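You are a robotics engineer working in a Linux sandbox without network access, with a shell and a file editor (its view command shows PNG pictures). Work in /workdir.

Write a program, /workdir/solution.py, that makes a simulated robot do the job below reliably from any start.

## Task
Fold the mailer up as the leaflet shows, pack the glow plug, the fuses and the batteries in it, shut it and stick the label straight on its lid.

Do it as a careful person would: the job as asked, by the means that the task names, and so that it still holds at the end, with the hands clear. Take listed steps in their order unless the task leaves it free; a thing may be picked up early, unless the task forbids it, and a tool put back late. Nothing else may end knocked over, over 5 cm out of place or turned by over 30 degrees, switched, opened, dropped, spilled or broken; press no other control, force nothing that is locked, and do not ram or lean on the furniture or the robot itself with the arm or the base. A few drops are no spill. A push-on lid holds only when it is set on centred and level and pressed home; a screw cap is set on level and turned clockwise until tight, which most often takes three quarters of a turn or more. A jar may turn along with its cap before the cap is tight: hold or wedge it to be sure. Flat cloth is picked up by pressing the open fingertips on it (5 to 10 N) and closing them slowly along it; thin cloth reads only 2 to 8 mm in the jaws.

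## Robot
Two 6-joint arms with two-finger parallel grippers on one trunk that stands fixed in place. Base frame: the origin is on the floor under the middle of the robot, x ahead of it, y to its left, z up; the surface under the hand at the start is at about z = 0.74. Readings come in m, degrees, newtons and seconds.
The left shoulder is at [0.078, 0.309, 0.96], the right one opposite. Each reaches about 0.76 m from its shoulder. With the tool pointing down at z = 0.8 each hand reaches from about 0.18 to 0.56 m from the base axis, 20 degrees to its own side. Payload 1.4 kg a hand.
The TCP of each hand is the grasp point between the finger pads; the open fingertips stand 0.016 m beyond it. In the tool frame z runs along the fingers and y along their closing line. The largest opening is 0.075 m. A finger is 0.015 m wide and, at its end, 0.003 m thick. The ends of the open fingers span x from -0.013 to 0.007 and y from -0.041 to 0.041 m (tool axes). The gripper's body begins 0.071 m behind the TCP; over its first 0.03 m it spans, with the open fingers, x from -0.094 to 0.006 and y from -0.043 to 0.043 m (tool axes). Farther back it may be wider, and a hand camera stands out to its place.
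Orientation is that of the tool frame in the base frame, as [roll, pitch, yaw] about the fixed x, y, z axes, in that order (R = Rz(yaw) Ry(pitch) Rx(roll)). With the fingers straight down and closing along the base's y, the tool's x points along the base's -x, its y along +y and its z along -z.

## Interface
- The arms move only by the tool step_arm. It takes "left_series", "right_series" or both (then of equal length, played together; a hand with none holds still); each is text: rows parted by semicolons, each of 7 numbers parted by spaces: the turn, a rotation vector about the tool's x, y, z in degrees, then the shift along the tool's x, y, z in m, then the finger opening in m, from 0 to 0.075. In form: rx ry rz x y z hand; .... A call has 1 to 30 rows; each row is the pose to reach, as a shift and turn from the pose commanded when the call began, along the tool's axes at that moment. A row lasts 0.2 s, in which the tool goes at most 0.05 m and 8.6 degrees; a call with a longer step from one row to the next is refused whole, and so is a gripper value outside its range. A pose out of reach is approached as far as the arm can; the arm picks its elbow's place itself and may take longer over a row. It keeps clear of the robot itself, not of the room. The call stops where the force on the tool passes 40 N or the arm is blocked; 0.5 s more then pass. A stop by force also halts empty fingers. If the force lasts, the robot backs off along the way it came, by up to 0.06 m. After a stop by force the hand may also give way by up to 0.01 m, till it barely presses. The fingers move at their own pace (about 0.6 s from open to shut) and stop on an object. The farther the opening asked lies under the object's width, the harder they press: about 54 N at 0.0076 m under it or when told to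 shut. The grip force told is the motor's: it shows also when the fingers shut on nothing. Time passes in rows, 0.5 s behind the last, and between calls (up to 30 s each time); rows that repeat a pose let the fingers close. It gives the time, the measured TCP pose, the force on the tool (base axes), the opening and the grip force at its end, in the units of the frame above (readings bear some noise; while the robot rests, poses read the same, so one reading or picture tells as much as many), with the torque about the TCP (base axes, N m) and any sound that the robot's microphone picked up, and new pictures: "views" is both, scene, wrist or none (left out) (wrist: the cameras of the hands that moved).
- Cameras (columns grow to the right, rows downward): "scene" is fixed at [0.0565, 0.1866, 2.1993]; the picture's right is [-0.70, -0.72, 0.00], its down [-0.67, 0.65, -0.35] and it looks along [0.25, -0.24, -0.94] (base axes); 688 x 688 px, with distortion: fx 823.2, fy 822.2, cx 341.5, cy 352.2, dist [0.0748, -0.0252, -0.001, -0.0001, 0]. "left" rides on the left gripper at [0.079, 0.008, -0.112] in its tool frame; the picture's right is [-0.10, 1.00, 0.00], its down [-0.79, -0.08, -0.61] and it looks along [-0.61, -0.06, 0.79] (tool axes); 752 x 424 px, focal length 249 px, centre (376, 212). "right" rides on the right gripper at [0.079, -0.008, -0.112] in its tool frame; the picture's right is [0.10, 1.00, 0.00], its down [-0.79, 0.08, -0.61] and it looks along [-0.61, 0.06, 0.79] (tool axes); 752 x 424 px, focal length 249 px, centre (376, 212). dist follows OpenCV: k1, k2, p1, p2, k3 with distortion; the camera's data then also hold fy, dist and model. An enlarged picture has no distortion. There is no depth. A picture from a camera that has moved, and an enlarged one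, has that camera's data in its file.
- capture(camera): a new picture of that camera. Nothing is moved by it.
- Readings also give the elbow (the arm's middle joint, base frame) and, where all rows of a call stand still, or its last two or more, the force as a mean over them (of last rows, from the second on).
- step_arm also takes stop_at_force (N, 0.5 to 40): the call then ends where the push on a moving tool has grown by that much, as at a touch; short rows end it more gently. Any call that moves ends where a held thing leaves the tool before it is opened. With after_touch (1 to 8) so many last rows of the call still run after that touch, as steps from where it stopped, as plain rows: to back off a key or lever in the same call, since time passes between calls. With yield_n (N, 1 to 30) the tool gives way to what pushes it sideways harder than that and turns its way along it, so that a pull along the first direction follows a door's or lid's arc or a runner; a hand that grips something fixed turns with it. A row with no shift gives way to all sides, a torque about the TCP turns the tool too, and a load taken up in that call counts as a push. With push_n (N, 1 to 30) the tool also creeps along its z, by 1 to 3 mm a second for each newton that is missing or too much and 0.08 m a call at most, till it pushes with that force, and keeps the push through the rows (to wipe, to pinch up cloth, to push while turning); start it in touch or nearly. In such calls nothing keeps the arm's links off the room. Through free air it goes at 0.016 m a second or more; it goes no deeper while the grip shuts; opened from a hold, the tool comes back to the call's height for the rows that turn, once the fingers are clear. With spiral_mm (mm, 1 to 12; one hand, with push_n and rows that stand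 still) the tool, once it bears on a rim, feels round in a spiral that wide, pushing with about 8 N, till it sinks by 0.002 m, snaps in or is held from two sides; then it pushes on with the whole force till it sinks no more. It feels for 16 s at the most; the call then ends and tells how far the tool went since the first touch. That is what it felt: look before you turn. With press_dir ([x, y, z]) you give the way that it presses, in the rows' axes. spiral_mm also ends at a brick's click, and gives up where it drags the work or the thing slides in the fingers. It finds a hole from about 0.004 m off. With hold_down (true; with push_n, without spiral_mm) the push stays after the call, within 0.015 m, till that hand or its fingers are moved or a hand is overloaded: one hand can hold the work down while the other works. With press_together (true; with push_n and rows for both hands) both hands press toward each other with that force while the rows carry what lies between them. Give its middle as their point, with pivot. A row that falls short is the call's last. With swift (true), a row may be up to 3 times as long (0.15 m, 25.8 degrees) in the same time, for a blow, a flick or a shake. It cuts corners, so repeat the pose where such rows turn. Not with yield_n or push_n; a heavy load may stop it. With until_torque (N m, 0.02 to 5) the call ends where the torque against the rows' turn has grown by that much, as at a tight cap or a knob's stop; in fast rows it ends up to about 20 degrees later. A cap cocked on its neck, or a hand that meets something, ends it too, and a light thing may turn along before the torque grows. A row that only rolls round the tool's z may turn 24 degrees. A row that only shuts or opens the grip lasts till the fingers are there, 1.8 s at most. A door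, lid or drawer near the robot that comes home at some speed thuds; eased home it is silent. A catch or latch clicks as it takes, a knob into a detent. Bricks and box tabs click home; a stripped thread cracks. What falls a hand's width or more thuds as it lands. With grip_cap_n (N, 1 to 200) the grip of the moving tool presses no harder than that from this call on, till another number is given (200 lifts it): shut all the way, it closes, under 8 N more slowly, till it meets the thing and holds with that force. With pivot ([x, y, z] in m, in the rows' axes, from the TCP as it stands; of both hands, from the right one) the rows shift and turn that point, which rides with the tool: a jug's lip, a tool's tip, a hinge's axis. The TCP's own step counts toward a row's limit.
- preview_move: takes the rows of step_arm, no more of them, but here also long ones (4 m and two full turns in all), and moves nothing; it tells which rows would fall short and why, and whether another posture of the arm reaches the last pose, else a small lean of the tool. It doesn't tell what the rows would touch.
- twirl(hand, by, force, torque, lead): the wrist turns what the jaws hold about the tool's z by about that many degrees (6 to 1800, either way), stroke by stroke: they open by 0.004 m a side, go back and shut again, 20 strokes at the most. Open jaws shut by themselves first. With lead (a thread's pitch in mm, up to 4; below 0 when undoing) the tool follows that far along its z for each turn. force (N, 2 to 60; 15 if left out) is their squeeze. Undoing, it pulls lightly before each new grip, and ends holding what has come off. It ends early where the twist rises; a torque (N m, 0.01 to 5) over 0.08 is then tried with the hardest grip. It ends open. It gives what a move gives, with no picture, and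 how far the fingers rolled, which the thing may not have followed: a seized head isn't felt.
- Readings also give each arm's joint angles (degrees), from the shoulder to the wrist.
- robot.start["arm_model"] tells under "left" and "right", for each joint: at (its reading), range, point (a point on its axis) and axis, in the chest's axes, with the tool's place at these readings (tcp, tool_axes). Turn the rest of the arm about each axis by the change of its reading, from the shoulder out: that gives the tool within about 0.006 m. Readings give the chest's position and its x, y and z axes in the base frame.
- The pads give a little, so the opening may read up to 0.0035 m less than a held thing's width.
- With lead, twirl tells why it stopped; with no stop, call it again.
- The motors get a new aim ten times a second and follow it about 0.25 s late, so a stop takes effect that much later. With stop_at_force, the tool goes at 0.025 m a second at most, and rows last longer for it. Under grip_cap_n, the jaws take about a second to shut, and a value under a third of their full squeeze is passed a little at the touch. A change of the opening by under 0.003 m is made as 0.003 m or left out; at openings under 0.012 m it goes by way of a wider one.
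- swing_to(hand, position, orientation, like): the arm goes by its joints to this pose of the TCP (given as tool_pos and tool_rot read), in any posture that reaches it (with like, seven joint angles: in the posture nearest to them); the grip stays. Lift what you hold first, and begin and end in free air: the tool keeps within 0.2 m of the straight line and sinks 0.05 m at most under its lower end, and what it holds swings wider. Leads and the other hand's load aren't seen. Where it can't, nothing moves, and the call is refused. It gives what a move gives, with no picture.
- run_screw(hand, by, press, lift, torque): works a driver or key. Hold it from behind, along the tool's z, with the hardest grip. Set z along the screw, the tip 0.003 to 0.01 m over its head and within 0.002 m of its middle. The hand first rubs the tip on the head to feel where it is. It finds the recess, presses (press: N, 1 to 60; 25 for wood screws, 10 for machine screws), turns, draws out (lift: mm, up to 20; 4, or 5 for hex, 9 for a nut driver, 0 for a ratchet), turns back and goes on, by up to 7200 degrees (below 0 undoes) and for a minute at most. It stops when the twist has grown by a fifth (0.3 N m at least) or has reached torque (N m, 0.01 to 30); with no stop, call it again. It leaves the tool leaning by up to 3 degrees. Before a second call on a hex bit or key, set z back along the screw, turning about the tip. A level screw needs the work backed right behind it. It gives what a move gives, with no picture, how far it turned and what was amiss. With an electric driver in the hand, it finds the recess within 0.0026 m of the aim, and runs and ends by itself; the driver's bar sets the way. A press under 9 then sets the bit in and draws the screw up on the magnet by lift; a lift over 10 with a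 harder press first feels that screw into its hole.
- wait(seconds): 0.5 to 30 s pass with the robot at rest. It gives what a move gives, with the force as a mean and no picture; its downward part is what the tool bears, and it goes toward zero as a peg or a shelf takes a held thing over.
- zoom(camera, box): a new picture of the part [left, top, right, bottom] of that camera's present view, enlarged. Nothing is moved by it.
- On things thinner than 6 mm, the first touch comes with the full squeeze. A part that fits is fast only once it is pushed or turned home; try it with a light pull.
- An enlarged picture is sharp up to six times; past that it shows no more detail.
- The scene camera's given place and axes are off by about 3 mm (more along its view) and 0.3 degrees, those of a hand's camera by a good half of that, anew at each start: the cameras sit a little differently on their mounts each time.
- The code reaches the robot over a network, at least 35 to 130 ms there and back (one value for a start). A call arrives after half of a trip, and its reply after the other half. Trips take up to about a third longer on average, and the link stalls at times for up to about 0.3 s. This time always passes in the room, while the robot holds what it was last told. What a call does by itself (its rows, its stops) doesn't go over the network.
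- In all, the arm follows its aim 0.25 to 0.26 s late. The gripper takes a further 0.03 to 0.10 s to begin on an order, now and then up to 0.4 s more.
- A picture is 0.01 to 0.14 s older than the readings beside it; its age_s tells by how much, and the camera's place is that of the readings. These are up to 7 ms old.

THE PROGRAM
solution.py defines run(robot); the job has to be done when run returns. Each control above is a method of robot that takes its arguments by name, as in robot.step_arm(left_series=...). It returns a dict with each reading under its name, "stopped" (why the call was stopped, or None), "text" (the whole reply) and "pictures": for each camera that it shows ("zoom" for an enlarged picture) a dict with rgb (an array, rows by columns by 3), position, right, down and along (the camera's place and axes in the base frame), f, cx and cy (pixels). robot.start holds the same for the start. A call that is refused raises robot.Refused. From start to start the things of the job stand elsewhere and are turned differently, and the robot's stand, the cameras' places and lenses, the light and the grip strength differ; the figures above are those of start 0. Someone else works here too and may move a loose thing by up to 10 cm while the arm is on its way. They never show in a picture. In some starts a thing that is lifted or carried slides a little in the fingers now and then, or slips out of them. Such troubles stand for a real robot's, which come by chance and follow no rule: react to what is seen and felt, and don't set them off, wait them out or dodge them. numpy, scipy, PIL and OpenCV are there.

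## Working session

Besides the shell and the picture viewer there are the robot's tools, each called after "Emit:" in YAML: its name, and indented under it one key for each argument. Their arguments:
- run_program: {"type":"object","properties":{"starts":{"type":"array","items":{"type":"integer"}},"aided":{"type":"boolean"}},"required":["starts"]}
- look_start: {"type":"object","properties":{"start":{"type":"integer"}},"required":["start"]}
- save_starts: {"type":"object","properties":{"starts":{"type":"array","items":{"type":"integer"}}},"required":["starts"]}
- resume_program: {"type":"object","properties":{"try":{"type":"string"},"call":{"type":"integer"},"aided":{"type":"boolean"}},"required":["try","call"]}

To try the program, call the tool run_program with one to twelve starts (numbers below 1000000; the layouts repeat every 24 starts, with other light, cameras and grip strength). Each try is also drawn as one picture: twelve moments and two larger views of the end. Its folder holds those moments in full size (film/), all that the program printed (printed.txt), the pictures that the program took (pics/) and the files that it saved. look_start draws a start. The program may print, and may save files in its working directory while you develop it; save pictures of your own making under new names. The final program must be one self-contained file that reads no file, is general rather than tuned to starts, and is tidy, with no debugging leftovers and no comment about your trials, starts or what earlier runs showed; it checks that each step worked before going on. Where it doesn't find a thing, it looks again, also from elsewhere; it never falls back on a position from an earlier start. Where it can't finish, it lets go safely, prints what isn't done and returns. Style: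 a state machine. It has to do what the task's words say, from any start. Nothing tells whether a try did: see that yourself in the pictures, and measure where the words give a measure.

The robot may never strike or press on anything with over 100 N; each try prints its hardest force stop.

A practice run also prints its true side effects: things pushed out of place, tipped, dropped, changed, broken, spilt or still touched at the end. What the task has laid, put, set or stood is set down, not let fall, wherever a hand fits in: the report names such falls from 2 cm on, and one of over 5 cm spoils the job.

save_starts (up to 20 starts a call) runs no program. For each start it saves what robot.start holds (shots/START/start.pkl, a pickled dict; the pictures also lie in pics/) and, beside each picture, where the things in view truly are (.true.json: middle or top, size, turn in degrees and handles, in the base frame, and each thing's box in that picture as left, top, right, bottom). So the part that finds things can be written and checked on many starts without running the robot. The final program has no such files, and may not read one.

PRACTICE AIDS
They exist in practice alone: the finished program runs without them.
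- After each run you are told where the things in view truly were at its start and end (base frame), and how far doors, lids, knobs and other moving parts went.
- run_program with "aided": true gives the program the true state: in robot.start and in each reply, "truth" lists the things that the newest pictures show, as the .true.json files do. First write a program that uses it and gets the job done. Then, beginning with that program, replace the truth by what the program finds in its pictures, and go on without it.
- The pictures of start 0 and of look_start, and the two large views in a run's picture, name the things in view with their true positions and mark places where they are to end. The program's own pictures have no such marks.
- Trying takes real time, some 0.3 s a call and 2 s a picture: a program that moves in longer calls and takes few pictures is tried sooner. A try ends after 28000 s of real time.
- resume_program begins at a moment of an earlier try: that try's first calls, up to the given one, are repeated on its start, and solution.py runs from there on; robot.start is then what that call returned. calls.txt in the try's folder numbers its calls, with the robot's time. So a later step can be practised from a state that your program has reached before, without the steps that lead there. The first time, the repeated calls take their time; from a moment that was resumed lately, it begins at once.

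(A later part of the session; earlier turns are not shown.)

```bash
cd /workdir; cat src/50_plan.py src/60_job.py
```

```text
# ---------------------------------------------------------------- room to work in

CLOSING_PLACE = flat_pose(424, -5, -90)
AMPLE, ENOUGH = 24, 11              # the margin that a move is planned with, and that it is still made with


def legs(*stops):
    """Poses, close together, that lead from each stop to the next."""
    poses = [stops[0]]
    for A, B in zip(stops, stops[1:]):
        distance, angle = gap(A, B)
        poses += [blend(A, B, t) for t in np.linspace(0, 1, int(np.ceil(max(distance / 22, angle / 6) - 0.05)) + 1)[1:]]
    return poses


def card_points(angles, poses):
    """Points on the edges of the mailer in each of these poses."""
    X = edge_places(angles, slice(None, None, 4), np.zeros(len(EDGE_PANEL[::4])))[0]
    return np.array([apply(M, X) for M in poses])


class Planner(Packer):
    """Finds the places at which the mailer can be worked on, and the ways to get it there and the cartons out of the way."""

    def __init__(self, robot):
        super().__init__(robot)
        self.side = 1           # where the lid lies while the front and the back wall are raised
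        self.sites = {}         # by the name of a move: the mailer's place for it, and the points that it sweeps

    def swept(self, M, keys, angles):
        return np.vstack([self.hand[sign].body(M @ T) for sign, T in keys] + [card_points(angles, [M])[0]])

    def margin(self, M, keys, angles=None):
        """How well hands reach these poses with the mailer at M, and keep off the shelf and the feeder."""
        margins = []
        for sign, T in keys:
            arm = self.hand[sign]
            q = arm.posture(M @ T)
            if q is None:
                return -100
            margins.append(3 * np.minimum(q - arm.low, arm.high - q).min())
        X = self.swept(M, keys, angles or self.angles)
        return min(*margins, shelf_distance(X), self.label.distance(X).min())

    def site(self, moves, places, start):
        """The place at which the most of these moves can be made in a row, and their number."""
        def merit(M):
            margins = []
            for move in moves:
                margins.append(self.margin(M, move.keys, move.bend.rest))
                if margins[-1] < AMPLE:
                    break
            good = [margin for margin in margins if margin >= AMPLE]
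            distance, angle = gap(start, M)
            return len(good), min(good + [45] if good else margins) - distance / 12 - angle

        (count, _), M = max(((merit(M), M) for M in places), key=lambda entry: entry[0])
        return M, max(count, 1)

    def plan(self):
        """Chooses the mailer's places for all moves up to the rolled sides."""
        M = self.mailer.M
        self.near, self.far = min(self.near, M[0, 3] - 30), max(self.far, card_points(self.angles, [M])[..., 0].max() + 5)
        options = []
        for side in (1, -1):
            moves, angles = rehearse(self.angles, lambda angles: wall_move(angles, side, self.front_enough))
            places = [flat_pose(405, y, 90 - 90 * side) for y in range(-80, 161, 20)]
            first, count = self.site(moves, places, M) if moves else (M, 0)
            options.append(((count, -gap(M, first)[1]), side, moves, places))
        _, self.side, moves, places = max(options, key=lambda option: option[0])
        stages = [(moves, places), (rehearse(angles, lambda angles: ear_move(angles) or side_move(angles))[0],
                                    [flat_pose(x, y, -90) for x in (400, 420) for y in range(40, 201, 20)])]
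        for moves, places in stages:
            while moves:
                goal, count = self.site(moves, places, M)
                way = card_points(moves[0].bend.rest, self.course(M, goal, moves[0].bend.rest)).reshape(-1, 3)
                for move in moves[:count]:
                    X = np.vstack([way, self.swept(goal, move.keys, move.bend.rest)])
                    self.sites[move.name], way = (goal, X[X[:, 2] < 50]), way[:0]
                LOG('site', goal[:2, 3], bearing(goal[:3, 0]), [(short(move.bend.crease), move.goal, int(self.margin(goal, move.keys, move.bend.rest))) for move in moves[:count]])
                M, moves = goal, moves[count:]

    def course(self, M, goal, angles):
        """The mailer's poses on its way to a goal. Without a handle it slides or turns, and turns only where there is room."""
        if has_handle(angles):
            return legs(M, goal)
        start, end = M @ MIDDLE, goal @ MIDDLE
        distance, angle = gap(M, goal)
        if angle < (12 if distance > 25 else 4):
            return legs(M, shifted(M, (goal - M)[:3, 3]))
        pivots = [T[:3, 3] for T in (start, end) if 380 < T[0, 3] < 475 and -60 < T[1, 3] < 170]
        options = []
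        for pivot in pivots + [(x, y, 0) for x in (390, 415, 440, 465) for y in range(-40, 161, 25)]:
            poses = [T @ inv(MIDDLE) for T in legs(start, pose(pivot, start[:3, :3]), pose(pivot, end[:3, :3]), end)]
            X = card_points(angles, poses)
            lack = (np.maximum(0, 28 - self.label.distance(X).min(1)) + np.maximum(0, X[..., 0].max(1) - self.far)
                    + np.maximum(0, 160 - X[..., 0].min(1)))
            slides = sum(np.linalg.norm(T[:3, 3] - pivot) > 1 for T in (start, end))
            options.append((len(poses) + 12 * slides + lack.sum() / 2, poses))
        return min(options, key=lambda option: option[0])[1]

    def in_the_way(self, X):
        return [carton for carton in self.cartons if not carton.packed and carton.T is not None and carton.distance(X).min() < 24]

    def way_out(self, carton, zone, later):
        """What it costs to drag a carton out of a zone, and better out of a later one too; and the fingers' poses for it."""
        card = card_points(self.angles, [self.mailer.M])[0]
        others = np.vstack([other.rim() for other in self.cartons if other is not carton and other.T is not None] + [UP * 1000])
        least = [min(limit, carton.distance(X).min() - 1) for X, limit in ((card, 6), (others, 12))]
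        options = []
        for x in range(int(np.clip(carton.T[0, 3], 310, 365)), 580, 22):
            for y in range(170, 525, 22):
                way = legs(carton.T, pose([x, y, carton.height], carton.T[:3, :3]))
                near = [np.array([carton.distance(X, T).min() for T in way]) for X in (card, others)]
                if len(way) > 1 and near[0].min() >= max(least[0], 0.5):
                    lacks = [(38 - carton.distance(X, way[-1]).min()) * weight for X, weight in ((zone, 30), (later, 5), (others, 10))]
                    options.append((22 * len(way) + np.maximum(lacks, 0).sum() + 300 * (near[1].min() < least[1]), way))
        for cost, way in sorted(options, key=lambda option: option[0])[:40]:
            if self.carton_grasp(carton, way[-1]) is not None:
                poses = self.dragging(carton, way)
                if poses:
                    return cost, poses
        return np.inf, None

    def label_plan(self):
        """The way of holding the label, and the mailer's place, that leave the most room for peeling and laying it."""
        M, options = self.mailer.M, []
        places = [M] + [pose([425, y, 0], M[:3, :3]) for y in (0, -45, -90, -130)]
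        for style in [(camera, lean, tilt) for tilt in (45, 33) for camera in (180, 0) for lean in (0, 20, -20, 40)]:
            poses = [self.label.T @ T for T in peeling(style)]
            postures = [self.right.posture(T) for T in poses]
            if any(q is None for q in postures):
                continue
            reach = min(3 * np.minimum(postures - self.right.low, self.right.high - postures).min(),
                        shelf_distance(np.vstack([self.right.body(T) for T in poses])))
            keys = [(1, T) for T in laying(style)[::3] + [shifted(laying(style)[0], UP * 45), BESIDE_LABEL]]
            keys += [(-1, T) for T in (on_label(10, 40), on_label(10, -38), shifted(on_label(10, 40), UP * 60))]
            hands = apart(self.left.body(M @ on_label(8, 34)), self.right.body(M @ laying(style)[-1]))
            for place in places:
                merit = min(reach, self.margin(place, keys), hands - 25, 30) - gap(M, place)[0] / 25 - abs(style[1]) / 10 - (45 - style[2]) / 3
                options.append((merit, style, place))
        if not options:
            raise Trouble('the label is out of reach')
        LOG('label plan', max(options, key=lambda option: option[0])[:2])
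        return max(options, key=lambda option: option[0])[1:]


# ---------------------------------------------------------------- the job

class GiveUp(Exception):
    """A step has failed too often."""


class Job(Planner):
    """The state machine. Each state does one thing and names the next state; take_stock goes by what has been seen."""

    def __init__(self, robot):
        super().__init__(robot)
        self.attempts = Counter()
        self.wanted = None          # the course on which the mailer is to be moved
        self.corrections = 0        # how many short moves of the mailer have been made in a row
        self.blocking = None        # the cartons to be moved, and the zone that they are to leave
        self.inspected = False
        self.style = None           # how the label is held
        self.label_state = 'on the feeder'

    def run(self):
        state = 'survey'
        try:
            while state != 'done':
                state = self.step(state)
        except GiveUp as reason:
            print('Stopped:', reason)
            self.leave()
        for _, work in self.undone():
            print('Not done:', work)

    def step(self, state):
        try:
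            return getattr(self, state)()
        except (Trouble, self.rig.robot.Refused) as trouble:
            LOG('TROUBLE', state, trouble)
            self.attempt('trouble in ' + state, 8, str(trouble))
            return 'recover'

    def attempt(self, name, limit, reason='it does not succeed'):
        """Counts an attempt at something, and tells how many went before."""
        self.attempts[name] += 1
        if self.attempts[name] > limit:
            raise GiveUp('%s: %s' % (name, reason))
        return self.attempts[name] - 1

    def undone(self):
        """The states whose work is not done, in their order, each with its work."""
        angles, shut = self.angles, self.angles['lid'] > 80
        steps = [('raise_walls', 'raising the front and the back wall', wall_move(angles, self.side, self.front_enough)),
                 ('fold_ears', 'folding the ears in', ear_move(angles)),
                 ('seat_tabs', 'pressing the tabs home', self.unseated()),
                 ('roll_sides', 'rolling the side walls in', side_move(angles)),
                 ('pack', 'packing the goods', not all(carton.packed for carton in self.cartons)),
                 ('fold_wings', 'folding the wings of the lid', not shut and wing_move(angles, self.wings_enough)),
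                 ('fold_flap', 'folding the tuck flap', not shut and angles['flap'] < 42),
                 ('shut_lid', 'shutting the lid', not shut),
                 ('peel_label', 'peeling the label off', self.label_state == 'on the feeder'),
                 ('lay_label', 'laying the label on the lid', self.label_state in ('on the feeder', 'in the hand')),
                 ('smooth_label', 'sticking the label down straight', self.label_state != 'stuck')]
        return [(state, work) for state, work, pending in steps if pending]

    def unseated(self):
        return [sign for sign in SIDES if rolled(self.angles, sign) and self.tabs[sign] < 2]

    def take_stock(self):
        return (self.undone() + [('finish', '')])[0][0]

    # -------- getting ready

    def survey(self):
        pictures = {name: Picture(data, name) for name, data in self.rig.robot.start['pictures'].items()}
        self.mailer.place(450, 0, 0)
        self.mailer.place(*self.mailer.search(pictures['scene'], (450, 0, 0), 200, 180), 6, 3)
        self.mailer.observe(pictures['scene'])
        self.mailer.observe(pictures['left'], pictures['right'])
        for thing in self.things:
            self.spot(thing, pictures['scene'])
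        for arm in self.hand.values():
            self.rig.swing_to(arm, arm.posture(pose([330, 250 * arm.side, 170], attitude(150 * arm.side))))
        self.look()
        return 'lay_plan'

    def lay_plan(self):
        missing = [thing for thing in self.things if thing.T is None]
        if missing:
            self.find(*missing)
            self.park(self.left, self.right)
        self.plan()
        return 'take_stock'

    def head_for(self, goal, X=None):
        """The state that brings the mailer nearer to a goal, or clears the way there and the points X of cartons."""
        self.wanted = self.course(self.mailer.M, goal, self.angles)
        zone = card_points(self.angles, self.wanted).reshape(-1, 3)
        return self.clear(zone if X is None else np.vstack([zone, X])) or 'move_mailer'

    def clear(self, zone):
        """The state that clears a zone of cartons, or None if there are none in it."""
        self.blocking = self.in_the_way(zone), zone
        return 'move_carton' if self.blocking[0] else None

    def move_carton(self):
        self.attempt('moving the cartons', 24)
        cartons, zone = self.blocking
        later = np.vstack([zone] + [X for name, (_, X) in self.sites.items() if name not in self.attempts and not self.inspected])
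        ways = [(*self.way_out(carton, zone, later), carton) for carton in cartons]
        _, poses, carton = min(ways, key=lambda way: way[0])
        if poses is None:
            raise Trouble('the %s cannot be moved' % carton.name)
        LOG('drag', carton.name, poses[0][:2, 3], poses[-1][:2, 3], [round(way[0]) for way in ways if way[1]])
        if self.right.true_pose()[1, 3] > -150:
            self.park(self.right)
        self.drag(carton, poses)
        return 'take_stock'

    def move_mailer(self):
        self.attempt('moving the mailer', 20)
        LOG('move', self.wanted[0][:2, 3], bearing(self.wanted[0][:3, 0]), '->', self.wanted[-1][:2, 3], bearing(self.wanted[-1][:3, 0]))
        course = self.wanted
        self.corrections = self.corrections + 1 if len(course) < 4 else 0
        turns = [gap(A, B)[1] > 0.1 for A, B in zip(course, course[1:])]
        leg = course[:(turns + [not turns[0]]).index(not turns[0]) + 1]
        if has_handle(self.angles):
            self.steer(course)
        elif turns[0]:
            self.swivel(leg)
        else:
            self.slide(leg)
        return 'take_stock'

    def lies_at(self, goal, distance, angle):
        """Whether the mailer lies within these bounds of a goal. They widen with each small correction that falls short."""
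        return (gap(self.mailer.M, goal) < np.array([distance, angle]) * (1 + self.corrections / 4)).all()

    def make_room(self, move):
        """The state that makes room for a move, or None if it can be made where the mailer lies."""
        if move.name not in self.sites:
            return 'lay_plan'
        M, goal = self.mailer.M, self.sites[move.name][0]
        needed = 0 if self.lies_at(goal, 12, 5) else ENOUGH
        if self.lies_at(goal, 6, 4) or self.lies_at(goal, np.inf, 13) and self.margin(M, move.keys) > needed:
            return self.clear(self.swept(M, move.keys, self.angles))
        return self.head_for(goal, self.swept(goal, move.keys, self.angles))

    def make_ready_to_close(self):
        """The state that brings the mailer to where it is packed and shut, or None if it is there."""
        return None if self.lies_at(CLOSING_PLACE, 20, 7) else self.head_for(CLOSING_PLACE)

    # -------- folding

    def make(self, move):
        if state := self.make_room(move):
            return state
        self.attempt(move.name, 5)
        if isinstance(move.bend, Roll):
            self.roll(move)
        elif isinstance(move.bend, Prise):
            self.prise(move)
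        else:
            self.fold(move)
        return self.check(move)

    def check(self, move):
        """Takes a second look at a crease that does not clearly show the angle that a move was to leave it at."""
        crease = move.bend.crease
        if abs(self.angles[crease] - move.bend.outcome(move.goal)[crease]) > 14 or self.mailer.doubt[crease] > 5:
            self.review(crease)
        return 'take_stock'

    def raise_walls(self):
        move = wall_move(self.angles, self.side, self.front_enough)
        if move.bend.crease == 'front' and self.attempts[move.name] > 2:
            self.front_enough = 55
        return self.make(move)

    def fold_ears(self):
        self.front_enough = 45      # handling the mailer lets the wall sag
        return self.make(ear_move(self.angles))

    def roll_sides(self):
        return self.make(side_move(self.angles))

    def seat_tabs(self):
        """Tabs that have not been heard to click are pressed home. If they stay silent throughout, they were home."""
        sign = self.unseated()[0]
        before = self.attempt('the tabs on the ' + SIDES[sign], 9)
        if before == 3:
            self.relock(self.hand[sign], sign)
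        else:
            self.seat(self.hand[sign], sign, (0, -26, 22)[before % 3])
        if before >= 6 and rolled(self.angles, sign):
            self.count_tabs(sign, 2)
        return 'take_stock'

    # -------- packing

    def pack(self):
        if self.load:
            return 'set_carton_in'
        if state := self.make_ready_to_close():
            return state
        loose = [carton for carton in self.cartons if not carton.packed]
        if not self.inspected or any(carton.T is None for carton in loose):
            self.park(self.left)
            self.go((self.right, self.at(shifted(on_wall(1), [60, -10, 90]))))
            self.find(*loose)
            self.inspected = True
        next_ones = loose[:1] if loose[0].in_front else loose
        for carton in next_ones:
            G = self.carton_grasp(carton, carton.T)
            if G is not None:
                self.attempt('picking up the ' + carton.name, 8)
                self.pick(carton, G)
                return 'pack'
        self.blocking = next_ones, card_points(self.angles, [self.mailer.M])[0]
        return 'move_carton'

    def set_carton_in(self):
        self.set_in()
        return 'check_packing'

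    def check_packing(self):
        T = self.inspect()
        alone = not any(carton.packed for carton in self.cartons[1:])
        if T is not None and self.cartons[0].packed and alone and T[1, 3] > -24 and self.attempt('making room inside', 9) < 3:
            self.nudge(T)
            return 'check_packing'
        for carton in self.cartons:
            carton.T = None if carton.packed else carton.T
        return 'take_stock'

    # -------- shutting and labelling

    def fold_wings(self):
        if state := self.make_ready_to_close():
            return state
        move = wing_move(self.angles, self.wings_enough)
        if self.attempt(move.name, 7) % 2:
            self.wings_enough -= 3
        self.fold(move)
        return self.check(move)

    def fold_flap(self):
        if state := self.make_ready_to_close():
            return state
        self.attempt('folding the flap', 4)
        self.review('flap')
        self.crease_flap(self.right, self.left, 1)
        return 'take_stock'

    def shut_lid(self):
        self.attempt('shutting the lid', 4)
        self.tuck(self.right, 1)
        return 'take_stock'

    def peel_label(self):
        self.style, place = self.label_plan()
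        if not self.lies_at(place, 20, 5):
            return self.head_for(place)
        self.attempt('peeling the label', 6)
        self.park(self.left)
        if self.peel(self.style):
            self.label_state = 'in the hand'
        return 'take_stock'

    def lay_label(self):
        self.attempt('laying the label', 3)
        self.lay(self.style)
        self.label_state = 'on the lid'
        return 'take_stock'

    def smooth_label(self):
        self.attempt('smoothing the label', 2, 'it is not seen to lie straight on the lid')
        self.smooth()
        T = self.label_on_lid()
        if T is not None and abs(wrap(bearing(T[:3, 0]), 180)) < 10:
            self.label_state = 'stuck'
        return 'take_stock'

    def finish(self):
        self.park(self.left, self.right)
        self.look()
        return 'take_stock' if self.undone() else 'done'

    # -------- when something has gone wrong

    def let_go(self, arm):
        """A hand that carries nothing eases off, opens if it grips the card, and backs away along its fingers."""
        path = Path(arm).to(arm.true_pose(), rows=2, within=np.inf)
        if arm.width > 1:
            path.grip(max(arm.opening, arm.width + 20)).dwell(3)
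        back = np.clip(230 - path.pose[2, 3], 0, 85)
        self.rig.play(path.by(back * (UP / 4 - path.pose[:3, 2]), within=np.inf), grip_cap_n=200)
        self.rig.play(self.up(arm, 110))

    def recover(self):
        """Gets the hands clear and looks at everything afresh."""
        if self.load and self.left.width < 5:
            self.load, self.left.shape = None, HAND_POINTS
        busy = [self.left] * bool(self.load) + [self.right] * (self.label_state == 'in the hand')
        for arm in self.hand.values():
            if arm not in busy:
                self.let_go(arm)
        self.mailer.disturb(10, 4)
        self.review(*[name for name in WALLS + ('lid', 'flap') if self.angles['back'] > 8])
        if not self.sites:
            return 'lay_plan'
        if self.load:
            return 'take_stock'
        if self.inspected and not all(carton.packed for carton in self.cartons):
            self.inspected = False
            return 'check_packing'
        self.find(*[carton for carton in self.cartons if not carton.packed])
        return 'take_stock'

    def leave(self):
        """Sets down what is held, and takes the hands away."""
        try:
            if self.load:
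                self.go((self.left, shifted(self.load[1], UP * 30)))
                self.unload(self.load[1])
            for arm in self.hand.values():
                self.let_go(arm)
            self.park(self.left, self.right)
        except (Trouble, self.rig.robot.Refused) as trouble:
            print('The hands are not clear:', trouble)


def run(robot):
    Job(robot).run()
```

```bash
cd /workdir; cat dev/over.py; cat dev/x9.py dev/x10.py; cat dev/ov.sh dev/v.sh; ls runs | tail -12
```

```text
# ======== DEV OVERLAY
import os, io, time, pickle, base64, zlib, traceback
np.set_printoptions(precision=1, suppress=True, linewidth=200)
DEV = type('D', (), {})()
DEV.log = None; DEV.n = 0; DEV.t = 0; DEV.truth = {}; DEV.live = {}; DEV.k = 0; DEV.worker = None; DEV.trace = 0; DEV.pics = True; DEV.more = 0; DEV.keys = set(); DEV.keyed = 0
def LOG(*a):
    if DEV.log is None: DEV.log = open('log.txt', 'w')
    __import__('builtins').print('%5.1f' % DEV.t, *[('%.1f' % x if isinstance(x, (float, np.floating)) else x) for x in a], file=DEV.log, flush=True)
def start_number():
    import re
    return int(re.findall(r'start(\d+)', os.getcwd())[-1])
def variant(): return start_number() // 24
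def short(n): return ''.join(w[0].upper() if w in ('left', 'right') else w[:2] for w in n.split()).replace('frea', 'F').replace('baea', 'B')
TN = {'front': 'front wall', 'back': 'back wall', 'lid': 'lid', 'flap': 'tuck flap'}
for _s in ('left ', 'right '):
    TN.update({_s + 'front ear': _s + 'front ear', _s + 'back ear': _s + 'back ear', _s + 'outer': _s + 'outer wall', _s + 'top': _s + 'wall top', _s + 'inner': _s + 'inner wall', _s + 'wing': _s + 'lid wing'})
def true_angles(): return {n: DEV.live['mailer ' + TN[n]]['now'] for n in PANELS[1:] if 'mailer ' + TN[n] in DEV.live}
def fmt(a, lim=1.9): return ' '.join('%s=%.0f' % (short(n), v) for n, v in a.items() if abs(v) > lim)
def true_place():
    m = DEV.live.get('mailer')
    return '' if m is None else '@%.0f,%.0f,%.0f t%.0f' % (m['centre'][0] * 1000, m['centre'][1] * 1000, m['yaw'], m['tilt'])
class Proxy:
    def __init__(s, r): s.r = r; s.start = r.start; s.Refused = r.Refused; s.note(r.start)
    def note(s, x):
        DEV.t = x.get('t', DEV.t)
        if x.get('truth') is not None:
            DEV.live = {t['name']: t for t in x['truth']}; DEV.truth.update(DEV.live)
    def __getattr__(s, n):
        def f(**k):
            t0 = DEV.t; x = getattr(s.r, n)(**k); DEV.n += 1; s.note(x)
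            if x.get('stopped'): LOG('STOPPED', x['stopped'])
            new = set(x) - DEV.keys; DEV.keys |= new
            DEV.keyed = 1
            for line in x.get('text', '').split('\n') if n in ('step_arm', 'swing_to') else ():
                if line.strip() and not line.startswith(('t:', 'left_', 'right_', 'chest', 'stopped')) and 'joints allow' not in line and 'stops so far' not in line  and (getattr(DEV, 'alltext', 0) or not re.match(r'(played|ran|all) ', line)): LOG('TEXT', line.replace('out of reach, approached as far as the arm can', 'OOR')[:200], *(['rows', max(len(str(v).split(';')) for v in k.values()), 'in', DEV.t - t0] if 'reach' in line else []))
            if new and DEV.n > 1 and getattr(DEV, 'alltext', 0): LOG('KEYS', {k: x[k] for k in new if k not in ('text', 'pictures', 'truth') and not k.startswith(('left_', 'right_'))})
            return x
        return f
def hull(opening):
    P = [finger_points(opening)[::7]]; w = 46 + opening * .32
    P.append([(x, y, z) for x in np.linspace(-95, 5, 9) for y in np.linspace(-w, w, 8) for z in (-87, -106)])
    P.append([(-45 + 30 * cos(a), 30 * sin(a), z) for a in range(0, 360, 30) for z in range(-110, -240, -15)])
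    P.append([(x, y, z) for x in range(0, 101, 14) for y in (-22, 0, 22) for z in (-124, -150)])
    return np.vstack(P)
def card_gap(X, angles):
    best = (999, '')
    for n, F in panel_frames(angles).items():
        Y = apply(inv(F), X); d = np.hypot(np.maximum(outside(OUTLINE[n], Y), 0), Y[:, 2]).min() - HALF
        best = min(best, (d, n))
    return best
def REP(tag, *arms):
    w = DEV.worker; o = []
    for a in arms:
        o += [a.name[0], w.where(a)[:3, 3], 'aim', (inv(w.mailer.M) @ a.forward(a.aim))[:3, 3], 'F', w.mailer.M[:3, :3].T @ a.felt] + (['w', a.width] if a.width > 1 else [])
    LOG(tag, *o, '|', fmt(true_angles()), true_place())
def TRUE(arm):
    w = DEV.worker; k = w.mailer; p = w.rig.picture(arm.name); A = {**k.angles, **true_angles()}
    C = inv(k.M) @ k.camera(p); mount = inv(arm.forward(arm.angles)) @ p.pose @ pose(k.x[k.MOUNTS[arm.name]])
    g = EdgeFit([View(p, C)], np.diag([8, 8, 8, 3, 3, 3]) ** 2, A, {}, np.zeros(6), [30, 20, 12, 8, 5, 3, 3])
    LOG('      true', (g.views[0].nudged(g.x) @ inv(mount))[:3, 3], g.x[3:6], g.matched, g.missed, fmt(true_angles()))
def TC(*names):
    m = DEV.live.get('mailer') or DEV.truth['mailer']; M = flat_pose(m['centre'][0] * 1000, m['centre'][1] * 1000, m['yaw'])
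    for n in names:
        t = DEV.live.get(n); c = None if t is None else np.array(t['centre']) * 1000 - UP * 740
        LOG('  truly', n, *([] if t is None else [c, 'in mailer', apply(inv(M), c), wrap(t['yaw'] - m['yaw']), 'tilt', t['tilt']]))
def SNAP(r=170, p=None):
    w = DEV.worker
    if not DEV.pics: return
    pic = DEV.scene; p = w.mailer.M[:3, 3] + UP * 40 if p is None else p
    u = pic.pixels(p, pic.pose); r = r * pic.focal[0] / np.linalg.norm(p - pic.pose[:3, 3])
    w.rig.robot.zoom(camera='scene', box=[int(max(0, u[0] - r)), int(max(0, u[1] - r)), int(min(688, u[0] + r)), int(min(688, u[1] + r))])
_observe = Tracker.observe
def observe(self, *pictures):
    if not getattr(DEV, 'dry', 0):
        os.makedirs('obs', exist_ok=True); b = io.BytesIO()
        Pk(b).dump((self, [({k: getattr(p, k) for k in ('camera', 'focal', 'centre', 'distortion', 'pose')}, cv2.imencode('.png', p.rgb)[1]) for p in pictures], DEV.live))
        open('obs/%03d.pkl' % (DEV.k + 1), 'wb').write(b.getvalue())
    before = self.x[24:27].copy(); A = dict(self.angles); t0 = time.time(); ok = _observe(self, *pictures); f = self.last_fit; DEV.k += 1
    for p in pictures:
        if p.camera == 'scene': DEV.scene = Picture.__new__(Picture); DEV.scene.__dict__ = {k: getattr(p, k) for k in ('pose', 'focal', 'centre', 'distortion')}
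    T = true_angles(); d = self.x[24:27] - before
    LOG('  see%d' % DEV.k, ''.join(p.camera[0] for p in pictures), 'ok' if ok else 'FAIL', '%d/%d' % (f.matched, f.missed), 'd%.0f,%.0f,%.0f' % tuple(d), *([f.x[:f.n], time.time() - t0] if DEV.more else []),
        *['%s=%.0f(%s)' % (short(n), f.angles[n], '%.0f' % T[n] if n in T else '') for n in A if abs(f.angles[n] - A[n]) > 2 or abs(f.angles[n] - T.get(n, f.angles[n])) > 3])
    os.makedirs('fit', exist_ok=True); cv2.imwrite('fit/%03d.jpg' % DEV.k, drawfit(pictures, f))
    return ok
def drawfit(pictures, f):
    I = [p.rgb[..., ::-1].copy() for p in pictures]
    for u, g, s, h, n in zip(*f.marks): cv2.circle(I[n], tuple(np.round(u).astype(int).tolist()), 1, ((0, 255, 0) if s else (255, 200, 0)) if g else ((128, 128, 128) if h else (0, 0, 255) if s else (255, 0, 255)), -1)
    return np.hstack([cv2.resize(i, (i.shape[1] * I[0].shape[0] // i.shape[0], I[0].shape[0])) for i in I])
Tracker.observe = observe
_play = Rig.play
def play(self, *paths, **options):
    from scipy.spatial import cKDTree
    w = DEV.worker; n = max(len(p.rows) for p in paths); worst = [(999, 0), (999, 0, ''), (999, 0)]
    for p in paths: p.dwell(n - len(p.rows))
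    for i in range(n):
        H = {a.name: apply(a.forward(a.aim), hull(a.opening)) for a in self.arms.values()}
        for p in paths:
            H[p.arm.name] = X = p.arm.body(p.arm.forward(p.rows[i][0]), hull(p.rows[i][2]))
            body = X[np.r_[hull(p.rows[i][2])[:, 2] < -45, [True] * len(WRIST_POINTS)]]; d, name = card_gap(apply(inv(w.mailer.M), body), w.mailer.angles)
            worst[1] = min(worst[1], (d, i, p.arm.name[0] + ':' + name), (body[:, 2].min(), i, 'table'))
            worst[2] = min(worst[2], (shelf_distance(X), i))
        H = {a.name: a.body(a.command, hull(a.opening)) for a in self.arms.values()}
        for p in paths:
            q, f = p.rows[i][:2]; H[p.arm.name] = p.arm.body(p.arm.forward(q - p.arm.offset + (SERVO_GIVE + GEAR_GIVE) * p.arm.torques(q, f)), hull(p.rows[i][2]))
        worst[0] = min(worst[0], (cKDTree(H['left']).query(H['right'])[0].min(), i))
    if worst[0][0] < 24: LOG('   !hands %.0f row %d/%d' % (*worst[0], n))
    if worst[1][0] < 1 and __import__('sys')._getframe(1).f_code.co_name not in ('haul', 'squeeze', 'draw_down'): LOG('   !card %.0f row %d %s' % worst[1], n)
    if worst[2][0] < 10: LOG('   !shelf %.0f row %d' % worst[2])
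    if not DEV.trace: return _play(self, *paths, **options)
    first, step = DEV.trace; DEV.trace = 0; first = first % n
    cuts = sorted({0, n, *range(first, n, step)})
    for a, b in zip(cuts, cuts[1:]):
        part = []
        for p in paths:
            q = Path(p.arm); q.rows = p.rows[a:b]; part.append(q)
        _play(self, *part, **options); REP('    r%d' % b, *[p.arm for p in paths])
        if getattr(DEV, 'cam', 0): TRUE(self.arms[DEV.cam])
Rig.play = play
class Pk(pickle.Pickler):
    def persistent_id(s, o):
        if isinstance(o, type) and globals().get(o.__name__) is o and o.__name__ != 'Rotation': return ('c', o.__name__)
        if isinstance(o, Proxy): return ('robot',)
        if type(o).__name__ == 'EdgeFit': return ('none',)
class Un(pickle.Unpickler):
    def persistent_load(s, p): return globals()[p[1]] if p[0] == 'c' else DEV.robot if p[0] == 'robot' else None
def SAVE(name):
    b = io.BytesIO(); Pk(b).dump((name, DEV.worker, DEV.n, DEV.k, DEV.scene.__dict__, DEV.truth))
    open('state_%d_%d_%s.pkl' % (start_number(), round(DEV.t * 10), name), 'wb').write(b.getvalue())
STATES = {}
def begin(robot, make):
    """returns (worker, name of the saved state or None)"""
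    DEV.robot = Proxy(robot)
    if DEV.t > 0.5:
        key = min((k for k in STATES if k[0] == start_number()), key=lambda k: abs(k[1] - DEV.t * 10))
        name, DEV.worker, DEV.n, DEV.k, sc, tr = Un(io.BytesIO(zlib.decompress(base64.b64decode(STATES[key])))).load()
        DEV.scene = Picture.__new__(Picture); DEV.scene.__dict__ = sc; DEV.truth = {**tr, **DEV.truth}; LOG('resumed', key, name)
        for k, v in dict(front_enough=70, wings_enough=86).items(): DEV.worker.__dict__.setdefault(k, v)
        DEV.worker.rig.__dict__.setdefault('clicks', 0); DEV.worker.rig.resting = True; w = DEV.worker
        if not hasattr(w, 'things'): w.cartons, w.label = goods(), Label(); w.things = w.cartons + [w.label]
        for a in w.rig.arms.values(): a.__dict__.setdefault('shape', HAND_POINTS)
        return DEV.worker, name
    DEV.worker = make(DEV.robot)
    return DEV.worker, None
def print(*a): LOG('PRINT', *a)
def run(robot):
    try: experiment(robot)
    except Exception: LOG('TRACE', [(f.name, f.lineno) for f in traceback.extract_tb(__import__('sys').exc_info()[2])], traceback.format_exc().strip().split('\n')[-1])
_step=Job.step
def step(self,state):
    n=DEV.n;t=time.time();A=dict(self.angles);new=_step(self,state)
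    if DEV.n>n or getattr(DEV,'dry',0) and state!='take_stock' and time.time()-t>1:
        DEV.states=getattr(DEV,'states',0)+1;M=self.mailer.M;T=true_angles()
        LOG('--',state,*(['>',new] if new!='take_stock' else []),'|',*['%s=%.0f%s'%(short(k),v,'(%.0f)'%T[k] if k in T else '') for k,v in self.angles.items() if abs(v-A[k])>3 or abs(v-T.get(k,v))>6],'@%.0f,%.0f,%.0f'%(M[0,3],M[1,3],bearing(M[:3,0])),*([true_place()] if T else []),'c%d'%(DEV.n+DEV.snap))
        if not getattr(DEV,'dry',0):
            if DEV.snap: SNAP(230)
            SAVE('%s%d'%(new,DEV.n))
    return 'done' if new in DEV.stop else new
Job.step=step;DEV.stop=();DEV.snap=True
def experiment(robot):
    w,name=begin(robot,Job)
    if name: Job.survey=lambda self:name.rstrip('0123456789')
    w.run()
_step=Job.step
def step(self,state):
    n=DEV.n;t=time.time();A=dict(self.angles);new=_step(self,state)
    if DEV.n>n or getattr(DEV,'dry',0) and state!='take_stock' and time.time()-t>1:
        DEV.states=getattr(DEV,'states',0)+1;M=self.mailer.M;T=true_angles()
        LOG('--',state,*(['>',new] if new!='take_stock' else []),'|',*['%s=%.0f%s'%(short(k),v,'(%.0f)'%T[k] if k in T else '') for k,v in self.angles.items() if abs(v-A[k])>3 or abs(v-T.get(k,v))>6],'@%.0f,%.0f,%.0f'%(M[0,3],M[1,3],bearing(M[:3,0])),*([true_place()] if T else []),'c%d'%(DEV.n+DEV.snap))
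        if not getattr(DEV,'dry',0):
            if DEV.snap: SNAP(230)
            SAVE('%s%d'%(new,DEV.n))
    return 'done' if new in DEV.stop else new
Job.step=step;DEV.stop=();DEV.snap=True
def experiment(robot):
    w,name=begin(robot,Job)
    if name: Job.survey=lambda self:name.rstrip('0123456789')
    w.run()
_make=Job.make
def make(self,move):
    _make(self,move);return 'done'
Job.make=make
#!/bin/bash
# state overview: dev/ov.sh RUN START...
r=$1; shift
for s in "$@"; do echo; echo "== $s"; grep -E "TROUBLE|PRINT Stopped|^ *[0-9.]+ -- " runs/$(printf %03d $r)_start$s/log.txt | awk '{ if ($2=="--") { if ($3!=last) {if (n>1) printf "x%d", n; printf " %d:%s", $1, $3; n=1} else n++; last=$3 } else {if (n>1) printf "x%d", n; n=0; last=""; print "\n   ", substr($0,1,170)} } END {if (n>1) printf "x%d", n}'; done; echo
#!/bin/bash
# v.sh RUN START from to [grep-v pattern]
f=/workdir/runs/$(printf %03d $((10#$1)))_start$2/log.txt
awk -v a=$3 -v b=$4 '$1>=a && $1<=b' $f | grep -v "spot \|PRINT Not\| site \|${5:-xxxx}" | sed -E 's/array\(//g; s/\]\)/]/g; s/ +/ /g; s/\[ /[/g; s/ \]/]/g; s/([0-9])\.[0-9]?([] ,])/\1\2/g' | cut -c1-${W:-200}
080_start83
080_start84
080_start85
080_start86
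081_start83
082_start83
083_start87
083_start88
083_start89
083_start90
083_start91
083_start93
```

```bash
cd /workdir; for r in 080_start81 080_start82 080_start84 083_start87 083_start88 083_start89 083_start91 083_start93; do echo "== $r"; grep -E "clamped|curled|rolled|squeezed|slid| up |roll_sides|TEXT|touch (left|right) outer" runs/$r/log.txt | awk '/clamped/{f=1} f' | head -14 | sed -E 's/array\(//g; s/\]\)/]/g; s/ +/ /g; s/\[ /[/g; s/ \]/]/g; s/([0-9])\.[0-9]?([] ,])/\1\2/g' | sed -E 's/ (lid|li|fl|Lwi|Rwi|Lou|Lto|Lin)=-?[0-9]+//g; s/ @.*//' | cut -c1-150; done
```

```text
== 080_start81
700 clamped l [-79 -4 49] aim [-77 0 49] F [-0 0 15] w 10 | fr=92 ba=72 Rto=14 LF=89 LB=83
712 clamped l [-78 2 52] aim [-76 2 54] F [-0 0 14] w 26 | fr=90 ba=88 LF=90 LB=85
720 TROUBLE roll_sides stopped in row 9 (right hand): the force on the tool passed its limit at 40 N (the readings are from after the stop); the comma
720 -- roll_sides > recover | fr=91(90) ba=87(88) RB=82 Rin=4(0)
764 touch right outer [-3 -4 3] F [4 -4 2]
776 -- roll_sides | ba=70(70) Rou=44(45)
789 clamped l [-80 3 52] aim [-76 0 54] F [-0 2 13] w 26 | fr=90 ba=88 Rto=16 LF=88 LB=86
796 touch right outer [-0 -3 -0] F [2 -2 2]
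803 curled r [90 -1 40] aim [87 -0 46] F [1 -2 1] w 34 | RF=90 RB=90 Rou=90 Rto=93 Rin=59 LF=89 LB=86
804 rolled r [85 0 28] aim [84 0 16] F [5 -2 6] w 28 | RF=90 RB=90 Rou=90 Rto=99 Rin=59 LF=87 LB=86
807 squeezed r [88 1 28] aim [85 0 20] F [7 -4 2] w 12 | RF=90 RB=90 Rou=90 Rto=70 Rin=103 LF=87 LB=86
812 squeezed r [89 4 28] aim [85 0 20] F [6 -3 2] w 8 | RF=90 RB=90 Rou=90 Rto=73 Rin=108 LF=88 LB=87
816 slid r [89 4 27] aim [89 4 26] F [0 -0 26] w 8 | RF=90 RB=90 Rou=90 Rto=77 Rin=104 LF=88 LB=87
821 TEXT heard: click, click
== 080_start82
761 clamped l [-76 -3 53] aim [-76 0 54] F [-2 1 14] w 27 | fr=92 ba=80 Rto=15 LF=99 LB=83
775 clamped l [-76 1 50] aim [-75 2 54] F [-1 0 14] w 26 | fr=91 ba=86 Rto=15 LF=97 LB=84
782 touch right outer [-5 -6 -3] F [2 -2 1]
789 curled r [88 -10 37] aim [87 -0 46] F [0 -1 3] w 34 | RF=90 RB=90 Rou=90 Rto=89 Rin=66 LF=100 LB=86
790 rolled r [82 -9 20] aim [84 0 16] F [3 -4 7] w 30 | RF=90 RB=90 Rou=90 Rto=98 Rin=60 LF=99 LB=86
794 squeezed r [87 -11 20] aim [82 -9 20] F [7 -2 2] w 8 | RF=90 RB=90 Rou=90 Rto=71 Rin=109 LF=102 LB=88
799 slid r [85 -24 13] aim [87 -11 18] F [2 -2 25] w 9 | RF=90 RB=90 Rou=90 Rto=76 Rin=105 LF=102 LB=88
804 squeezed r [85 -19 13] aim [82 -9 20] F [4 -2 0] w 8 | RF=90 RB=90 Rou=90 Rto=76 Rin=104 LF=108 LB=93
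809 slid r [81 -25 11] aim [85 -19 11] F [1 1 26] w 9 | RF=90 RB=90 Rou=90 Rto=78 Rin=102 LF=108 LB=94
814 squeezed r [83 -21 12] aim [82 -9 20] F [4 -2 -1] w 8 | RF=90 RB=90 Rou=90 Rto=78 Rin=103 LF=111 LB=95
819 TEXT heard: click, click
819 slid r [79 -25 8] aim [83 -21 10] F [1 1 24] w 9 | RF=90 RB=90 Rou=90 Rto=80 Rin=101 LF=112 LB=95
822 up r [70 -28 77] aim [79 -25 80] F [1 0 -1] w 31 | RF=90 RB=90 Rou=90 Rto=80 Rin=99 LF=113 LB=93
826 -- roll_sides | fr=91 ba=89 RB=90(90) Rou=90(90) Rto=88(80) Rin=92(99)
== 080_start84
833 clamped l [-75 -1 50] aim [-75 0 49] F [-2 0 16] w 11 | fr=88 ba=87 LF=95 LB=86
841 touch right outer [-3 -0 2] F [0 -3 1]
847 curled r [89 0 43] aim [87 -0 46] F [1 -2 4] w 34 | RF=90 RB=90 Rou=90 Rto=90 Rin=61 LF=97 LB=88
849 rolled r [82 -0 25] aim [84 0 16] F [3 -4 9] w 28 | RF=90 RB=90 Rou=90 Rto=98 Rin=60 LF=97 LB=88
852 squeezed r [88 -0 25] aim [82 -0 20] F [4 -4 4] w 8 | RF=90 RB=90 Rou=90 Rto=72 Rin=108 LF=98 LB=89
857 TEXT heard: click, click
857 slid r [91 -1 22] aim [88 -0 23] F [1 -2 24] w 9 | RF=90 RB=90 Rou=90 Rto=80 Rin=101 LF=99 LB=89
861 up r [87 8 86] aim [91 -1 80] F [0 -1 0] w 31 | RF=90 RB=90 Rou=90 Rto=80 Rin=100 LF=99 LB=89
865 -- roll_sides | fr=87 ba=87 RF=90(90) RB=90(90) Rou=90(90) Rto=88(80) Rin=92(100)
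881 touch left outer [1 -3 1] F [-2 2 0]
893 -- roll_sides | Rto=88(80) Rin=92(100)
924 touch left outer [3 -1 2] F [-1 1 -0]
930 curled l [-84 -2 44] aim [-87 -0 46] F [1 -2 3] w 34 | fr=88 RF=90 Rou=90 Rto=80 Rin=100 LF=94 LB=90
932 rolled l [-82 0 22] aim [-84 0 16] F [-2 -3 9] w 28 | fr=88 RF=90 Rou=90 Rto=80 Rin=100 LF=93 LB=90
== 083_start87
737 clamped l [-77 1 52] aim [-75 0 51] F [-0 2 14] w 16 | fr=85 ba=83 LF=94 LB=87
746 touch right outer [-3 -0 3] F [3 -1 1]
752 curled r [92 1 71] aim [87 -0 46] F [5 -5 13] w 34 | RF=106 RB=104 Rou=92 Rto=78 Rin=15 LF=96 LB=88
759 curled r [90 1 71] aim [87 -0 46] F [4 -6 11] w 33 | RF=108 RB=108 Rou=94 Rto=68 Rin=22 LF=98 LB=90
763 up r [93 7 130] aim [96 -0 125] F [0 -0 -0] w 49 | fr=84 Rto=43 Rin=9 LF=97 LB=89
777 -- roll_sides | fr=79 ba=74 Rou=51(53) Rto=45(43) Rin=14(9)
794 clamped l [-77 2 53] aim [-75 0 54] F [-1 1 14] w 26 | fr=90 ba=84 Rto=43 Rin=9 LF=96 LB=90
801 touch right outer [-2 -2 1] F [3 -2 2]
808 curled r [94 -0 39] aim [87 -0 46] F [3 -2 2] w 33 | RF=92 RB=90 Rou=90 Rto=89 Rin=73 LF=98 LB=91
809 rolled r [84 1 28] aim [84 0 16] F [2 -1 6] w 27 | RF=92 RB=91 Rou=90 Rto=94 Rin=66 LF=98 LB=92
812 squeezed r [89 2 28] aim [84 1 20] F [8 -4 2] w 8 | RF=90 RB=90 Rou=90 Rto=76 Rin=104 LF=100 LB=94
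817 slid r [91 2 29] aim [89 2 26] F [1 -1 25] w 8 | RF=90 RB=90 Rou=90 Rto=77 Rin=103 LF=100 LB=94
822 TEXT heard: click, click
822 squeezed r [88 5 30] aim [84 1 20] F [7 -5 2] w 8 | RF=90 RB=90 Rou=90 Rto=80 Rin=100 LF=102 LB=95
== 083_start88
613 clamped l [-73 -0 51] aim [-72 -0 49] F [-0 1 15] w 10 | fr=89 ba=82 Rin=2 LF=98 LB=94
621 touch right outer [-4 -0 2] F [3 -3 0]
627 curled r [82 7 72] aim [87 -0 46] F [3 -4 11] w 34 | fr=91 RF=93 RB=95 Rou=90 Rto=78 Rin=23 LF=116 LB=113
634 curled r [80 6 76] aim [87 -0 46] F [3 -5 13] w 34 | fr=85 ba=68 RF=108 RB=103 Rou=92 Rto=58 Rin=27 LF=121 LB=100
638 up r [92 10 133] aim [96 -0 125] F [-0 -0 -0] w 49 | fr=92 ba=68 Rou=52 Rto=40 Rin=14 LF=120 LB=96
650 -- roll_sides | fr=77 ba=69 Rou=51 Rto=38(40) Rin=41(14)
666 clamped l [-73 1 57] aim [-72 -0 54] F [0 2 15] w 26 | fr=90 ba=84 Rou=48 Rto=40 Rin=14 LF=96 LB=95
675 touch right outer [-2 -1 2] F [2 -2 2]
682 curled r [95 8 72] aim [87 -0 46] F [4 -4 11] w 34 | RF=92 RB=91 Rou=90 Rto=90 Rin=16 LF=102 LB=102
688 curled r [92 10 72] aim [87 -0 46] F [4 -5 13] w 33 | fr=85 RF=92 RB=91 Rou=90 Rto=88 Rin=16 LF=109 LB=110
692 up r [90 9 128] aim [90 -0 125] F [0 -0 -1] w 44 | fr=91 ba=88 RF=92 Rto=51 Rin=14 LF=108 LB=109
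707 -- roll_sides | ba=73 Rto=37(51) Rin=39(14)
723 clamped l [-71 -0 57] aim [-72 -0 54] F [0 0 15] w 26 | fr=90 ba=85 Rou=48 Rto=51 Rin=14 LF=99 LB=95
732 touch right outer [-4 -1 6] F [2 -3 2]
== 083_start89
533 clamped l [-81 -1 43] aim [-78 0 49] F [-0 -0 16] w 11 | fr=68 ba=92 Rin=2 LF=89 LB=79
545 clamped l [-79 -1 52] aim [-77 -2 54] F [-1 -3 14] w 26 | fr=88 ba=82 Rin=2 LF=89 LB=82
553 touch right outer [-5 -3 1] F [0 -3 1]
561 curled r [109 -8 46] aim [87 -0 46] F [4 -5 8] w 33 | RF=82 RB=79 Rou=54 Rto=38 Rin=7 LF=93 LB=84
564 rolled r [87 -0 19] aim [84 0 16] F [1 0 3] w 29 | fr=91 ba=56 RF=81 RB=74 Rou=11 Rto=68 Rin=14 LF=119 LB=115
567 squeezed r [93 -5 18] aim [87 -0 19] F [4 -4 2] w 2 | fr=92 ba=56 RF=81 RB=74 Rou=9 Rto=78 Rin=6 LF=123 LB=118
571 up r [89 -2 125] aim [93 -5 125] F [1 0 -1] w 24 | fr=91 ba=56 RF=82 RB=74 Rto=42 Rin=4 LF=123 LB=118
573 TROUBLE roll_sides the mailer is not to be seen
573 -- roll_sides > recover | fr=86(77) ba=83(56) RF=91(82) Rou=57 Rto=50(42) Rin=62(4)
646 touch right outer [-9 0 4] F [0 -4 0]
657 -- roll_sides | RF=82 Rou=26(24) Rto=29(42) Rin=15(4)
670 clamped l [-83 1 51] aim [-78 0 52] F [-0 1 14] w 21 | fr=86 ba=87 Rto=42 Rin=4 LF=86 LB=78
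679 touch right outer [-0 -4 -0] F [2 -3 2]
686 curled r [109 -13 39] aim [87 -0 46] F [3 -4 5] w 33 | RF=82 RB=82 Rou=57 Rto=60 Rin=4 LF=84 LB=76
== 083_start91
804 clamped l [-79 -0 47] aim [-76 0 49] F [-0 -0 15] w 12 | fr=71 ba=92 Rin=2 LF=91 LB=85
817 clamped l [-75 -1 53] aim [-76 -2 54] F [-1 -3 15] w 26 | fr=92 ba=82 Rin=2 LF=98 LB=87
825 touch right outer [-3 -1 1] F [1 -3 1]
832 curled r [92 -0 40] aim [87 -0 46] F [1 -1 3] w 34 | RF=90 RB=90 Rou=90 Rto=74 Rin=92 LF=101 LB=88
833 rolled r [83 -2 14] aim [84 0 16] F [0 -0 3] w 27 | RF=90 RB=89 Rou=89 Rto=71 Rin=95 LF=100 LB=87
837 squeezed r [85 -4 14] aim [83 -2 14] F [3 -1 -0] w 8 | RF=90 RB=90 Rou=90 Rto=64 Rin=116 LF=103 LB=88
842 slid r [87 -5 14] aim [85 -4 12] F [1 -0 25] w 8 | RF=90 RB=90 Rou=90 Rto=65 Rin=115 LF=103 LB=88
847 squeezed r [84 -3 14] aim [83 -2 14] F [3 -2 0] w 8 | RF=90 RB=90 Rou=90 Rto=62 Rin=117 LF=107 LB=89
852 slid r [84 -5 11] aim [84 -3 12] F [1 -1 25] w 9 | RF=90 RB=90 Rou=90 Rto=64 Rin=116 LF=107 LB=90
857 squeezed r [82 -5 14] aim [83 -2 14] F [2 -3 0] w 8 | RF=90 RB=90 Rou=90 Rto=62 Rin=117 LF=110 LB=90
863 slid r [83 -7 13] aim [82 -5 12] F [1 -1 26] w 8 | RF=90 RB=90 Rou=90 Rto=64 Rin=116 LF=110 LB=91
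868 squeezed r [80 -6 14] aim [83 -2 14] F [2 -2 -0] w 8 | RF=90 RB=90 Rou=90 Rto=62 Rin=118 LF=113 LB=91
873 slid r [80 -8 12] aim [80 -6 12] F [1 -0 25] w 8 | RF=90 RB=90 Rou=90 Rto=65 Rin=115 LF=113 LB=92
879 squeezed r [80 -8 13] aim [83 -2 14] F [2 -3 -0] w 8 | RF=90 RB=90 Rou=90 Rto=62 Rin=117 LF=114 LB=93
== 083_start93
582 clamped l [-80 0 51] aim [-76 0 49] F [-0 0 15] w 11 | fr=89 ba=86 Rin=2 LF=88 LB=83
590 touch right outer [-4 -2 0] F [1 -2 2]
596 curled r [90 -1 40] aim [87 -0 46] F [0 -1 3] w 34 | RF=90 RB=90 Rou=90 Rto=82 Rin=80 LF=87 LB=81
598 rolled r [81 -2 13] aim [84 0 16] F [0 -1 3] w 29 | RF=89 RB=89 Rou=89 Rto=74 Rin=90 LF=87 LB=81
602 squeezed r [86 -4 13] aim [81 -2 13] F [5 -3 0] w 8 | RF=90 RB=90 Rou=90 Rto=69 Rin=111 LF=86 LB=80
606 slid r [88 -6 10] aim [86 -4 11] F [2 -0 26] w 9 | RF=90 RB=90 Rou=90 Rto=71 Rin=109 LF=86 LB=80
611 squeezed r [86 -4 12] aim [81 -2 13] F [5 -3 0] w 8 | RF=90 RB=90 Rou=90 Rto=72 Rin=108 LF=85 LB=80
616 slid r [89 -6 10] aim [86 -4 10] F [1 -2 26] w 9 | RF=90 RB=90 Rou=90 Rto=70 Rin=110 LF=85 LB=79
620 squeezed r [86 -3 14] aim [81 -2 13] F [5 -3 2] w 8 | RF=90 RB=90 Rou=90 Rto=70 Rin=110 LF=84 LB=79
625 slid r [90 -3 13] aim [86 -3 12] F [1 -2 26] w 8 | RF=90 RB=90 Rou=90 Rto=69 Rin=111 LF=84 LB=78
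630 squeezed r [87 -3 15] aim [81 -2 13] F [5 -4 1] w 8 | RF=90 RB=90 Rou=90 Rto=70 Rin=111 LF=83 LB=78
635 slid r [91 -4 13] aim [87 -3 13] F [1 -2 26] w 8 | RF=90 RB=90 Rou=90 Rto=71 Rin=109 LF=83 LB=77
640 squeezed r [87 -3 15] aim [81 -2 13] F [4 -4 1] w 8 | RF=90 RB=90 Rou=90 Rto=68 Rin=112 LF=82 LB=77
646 slid r [92 -4 14] aim [87 -3 13] F [0 -1 25] w 8 | RF=90 RB=90 Rou=90 Rto=70 Rin=110 LF=82 LB=76
```

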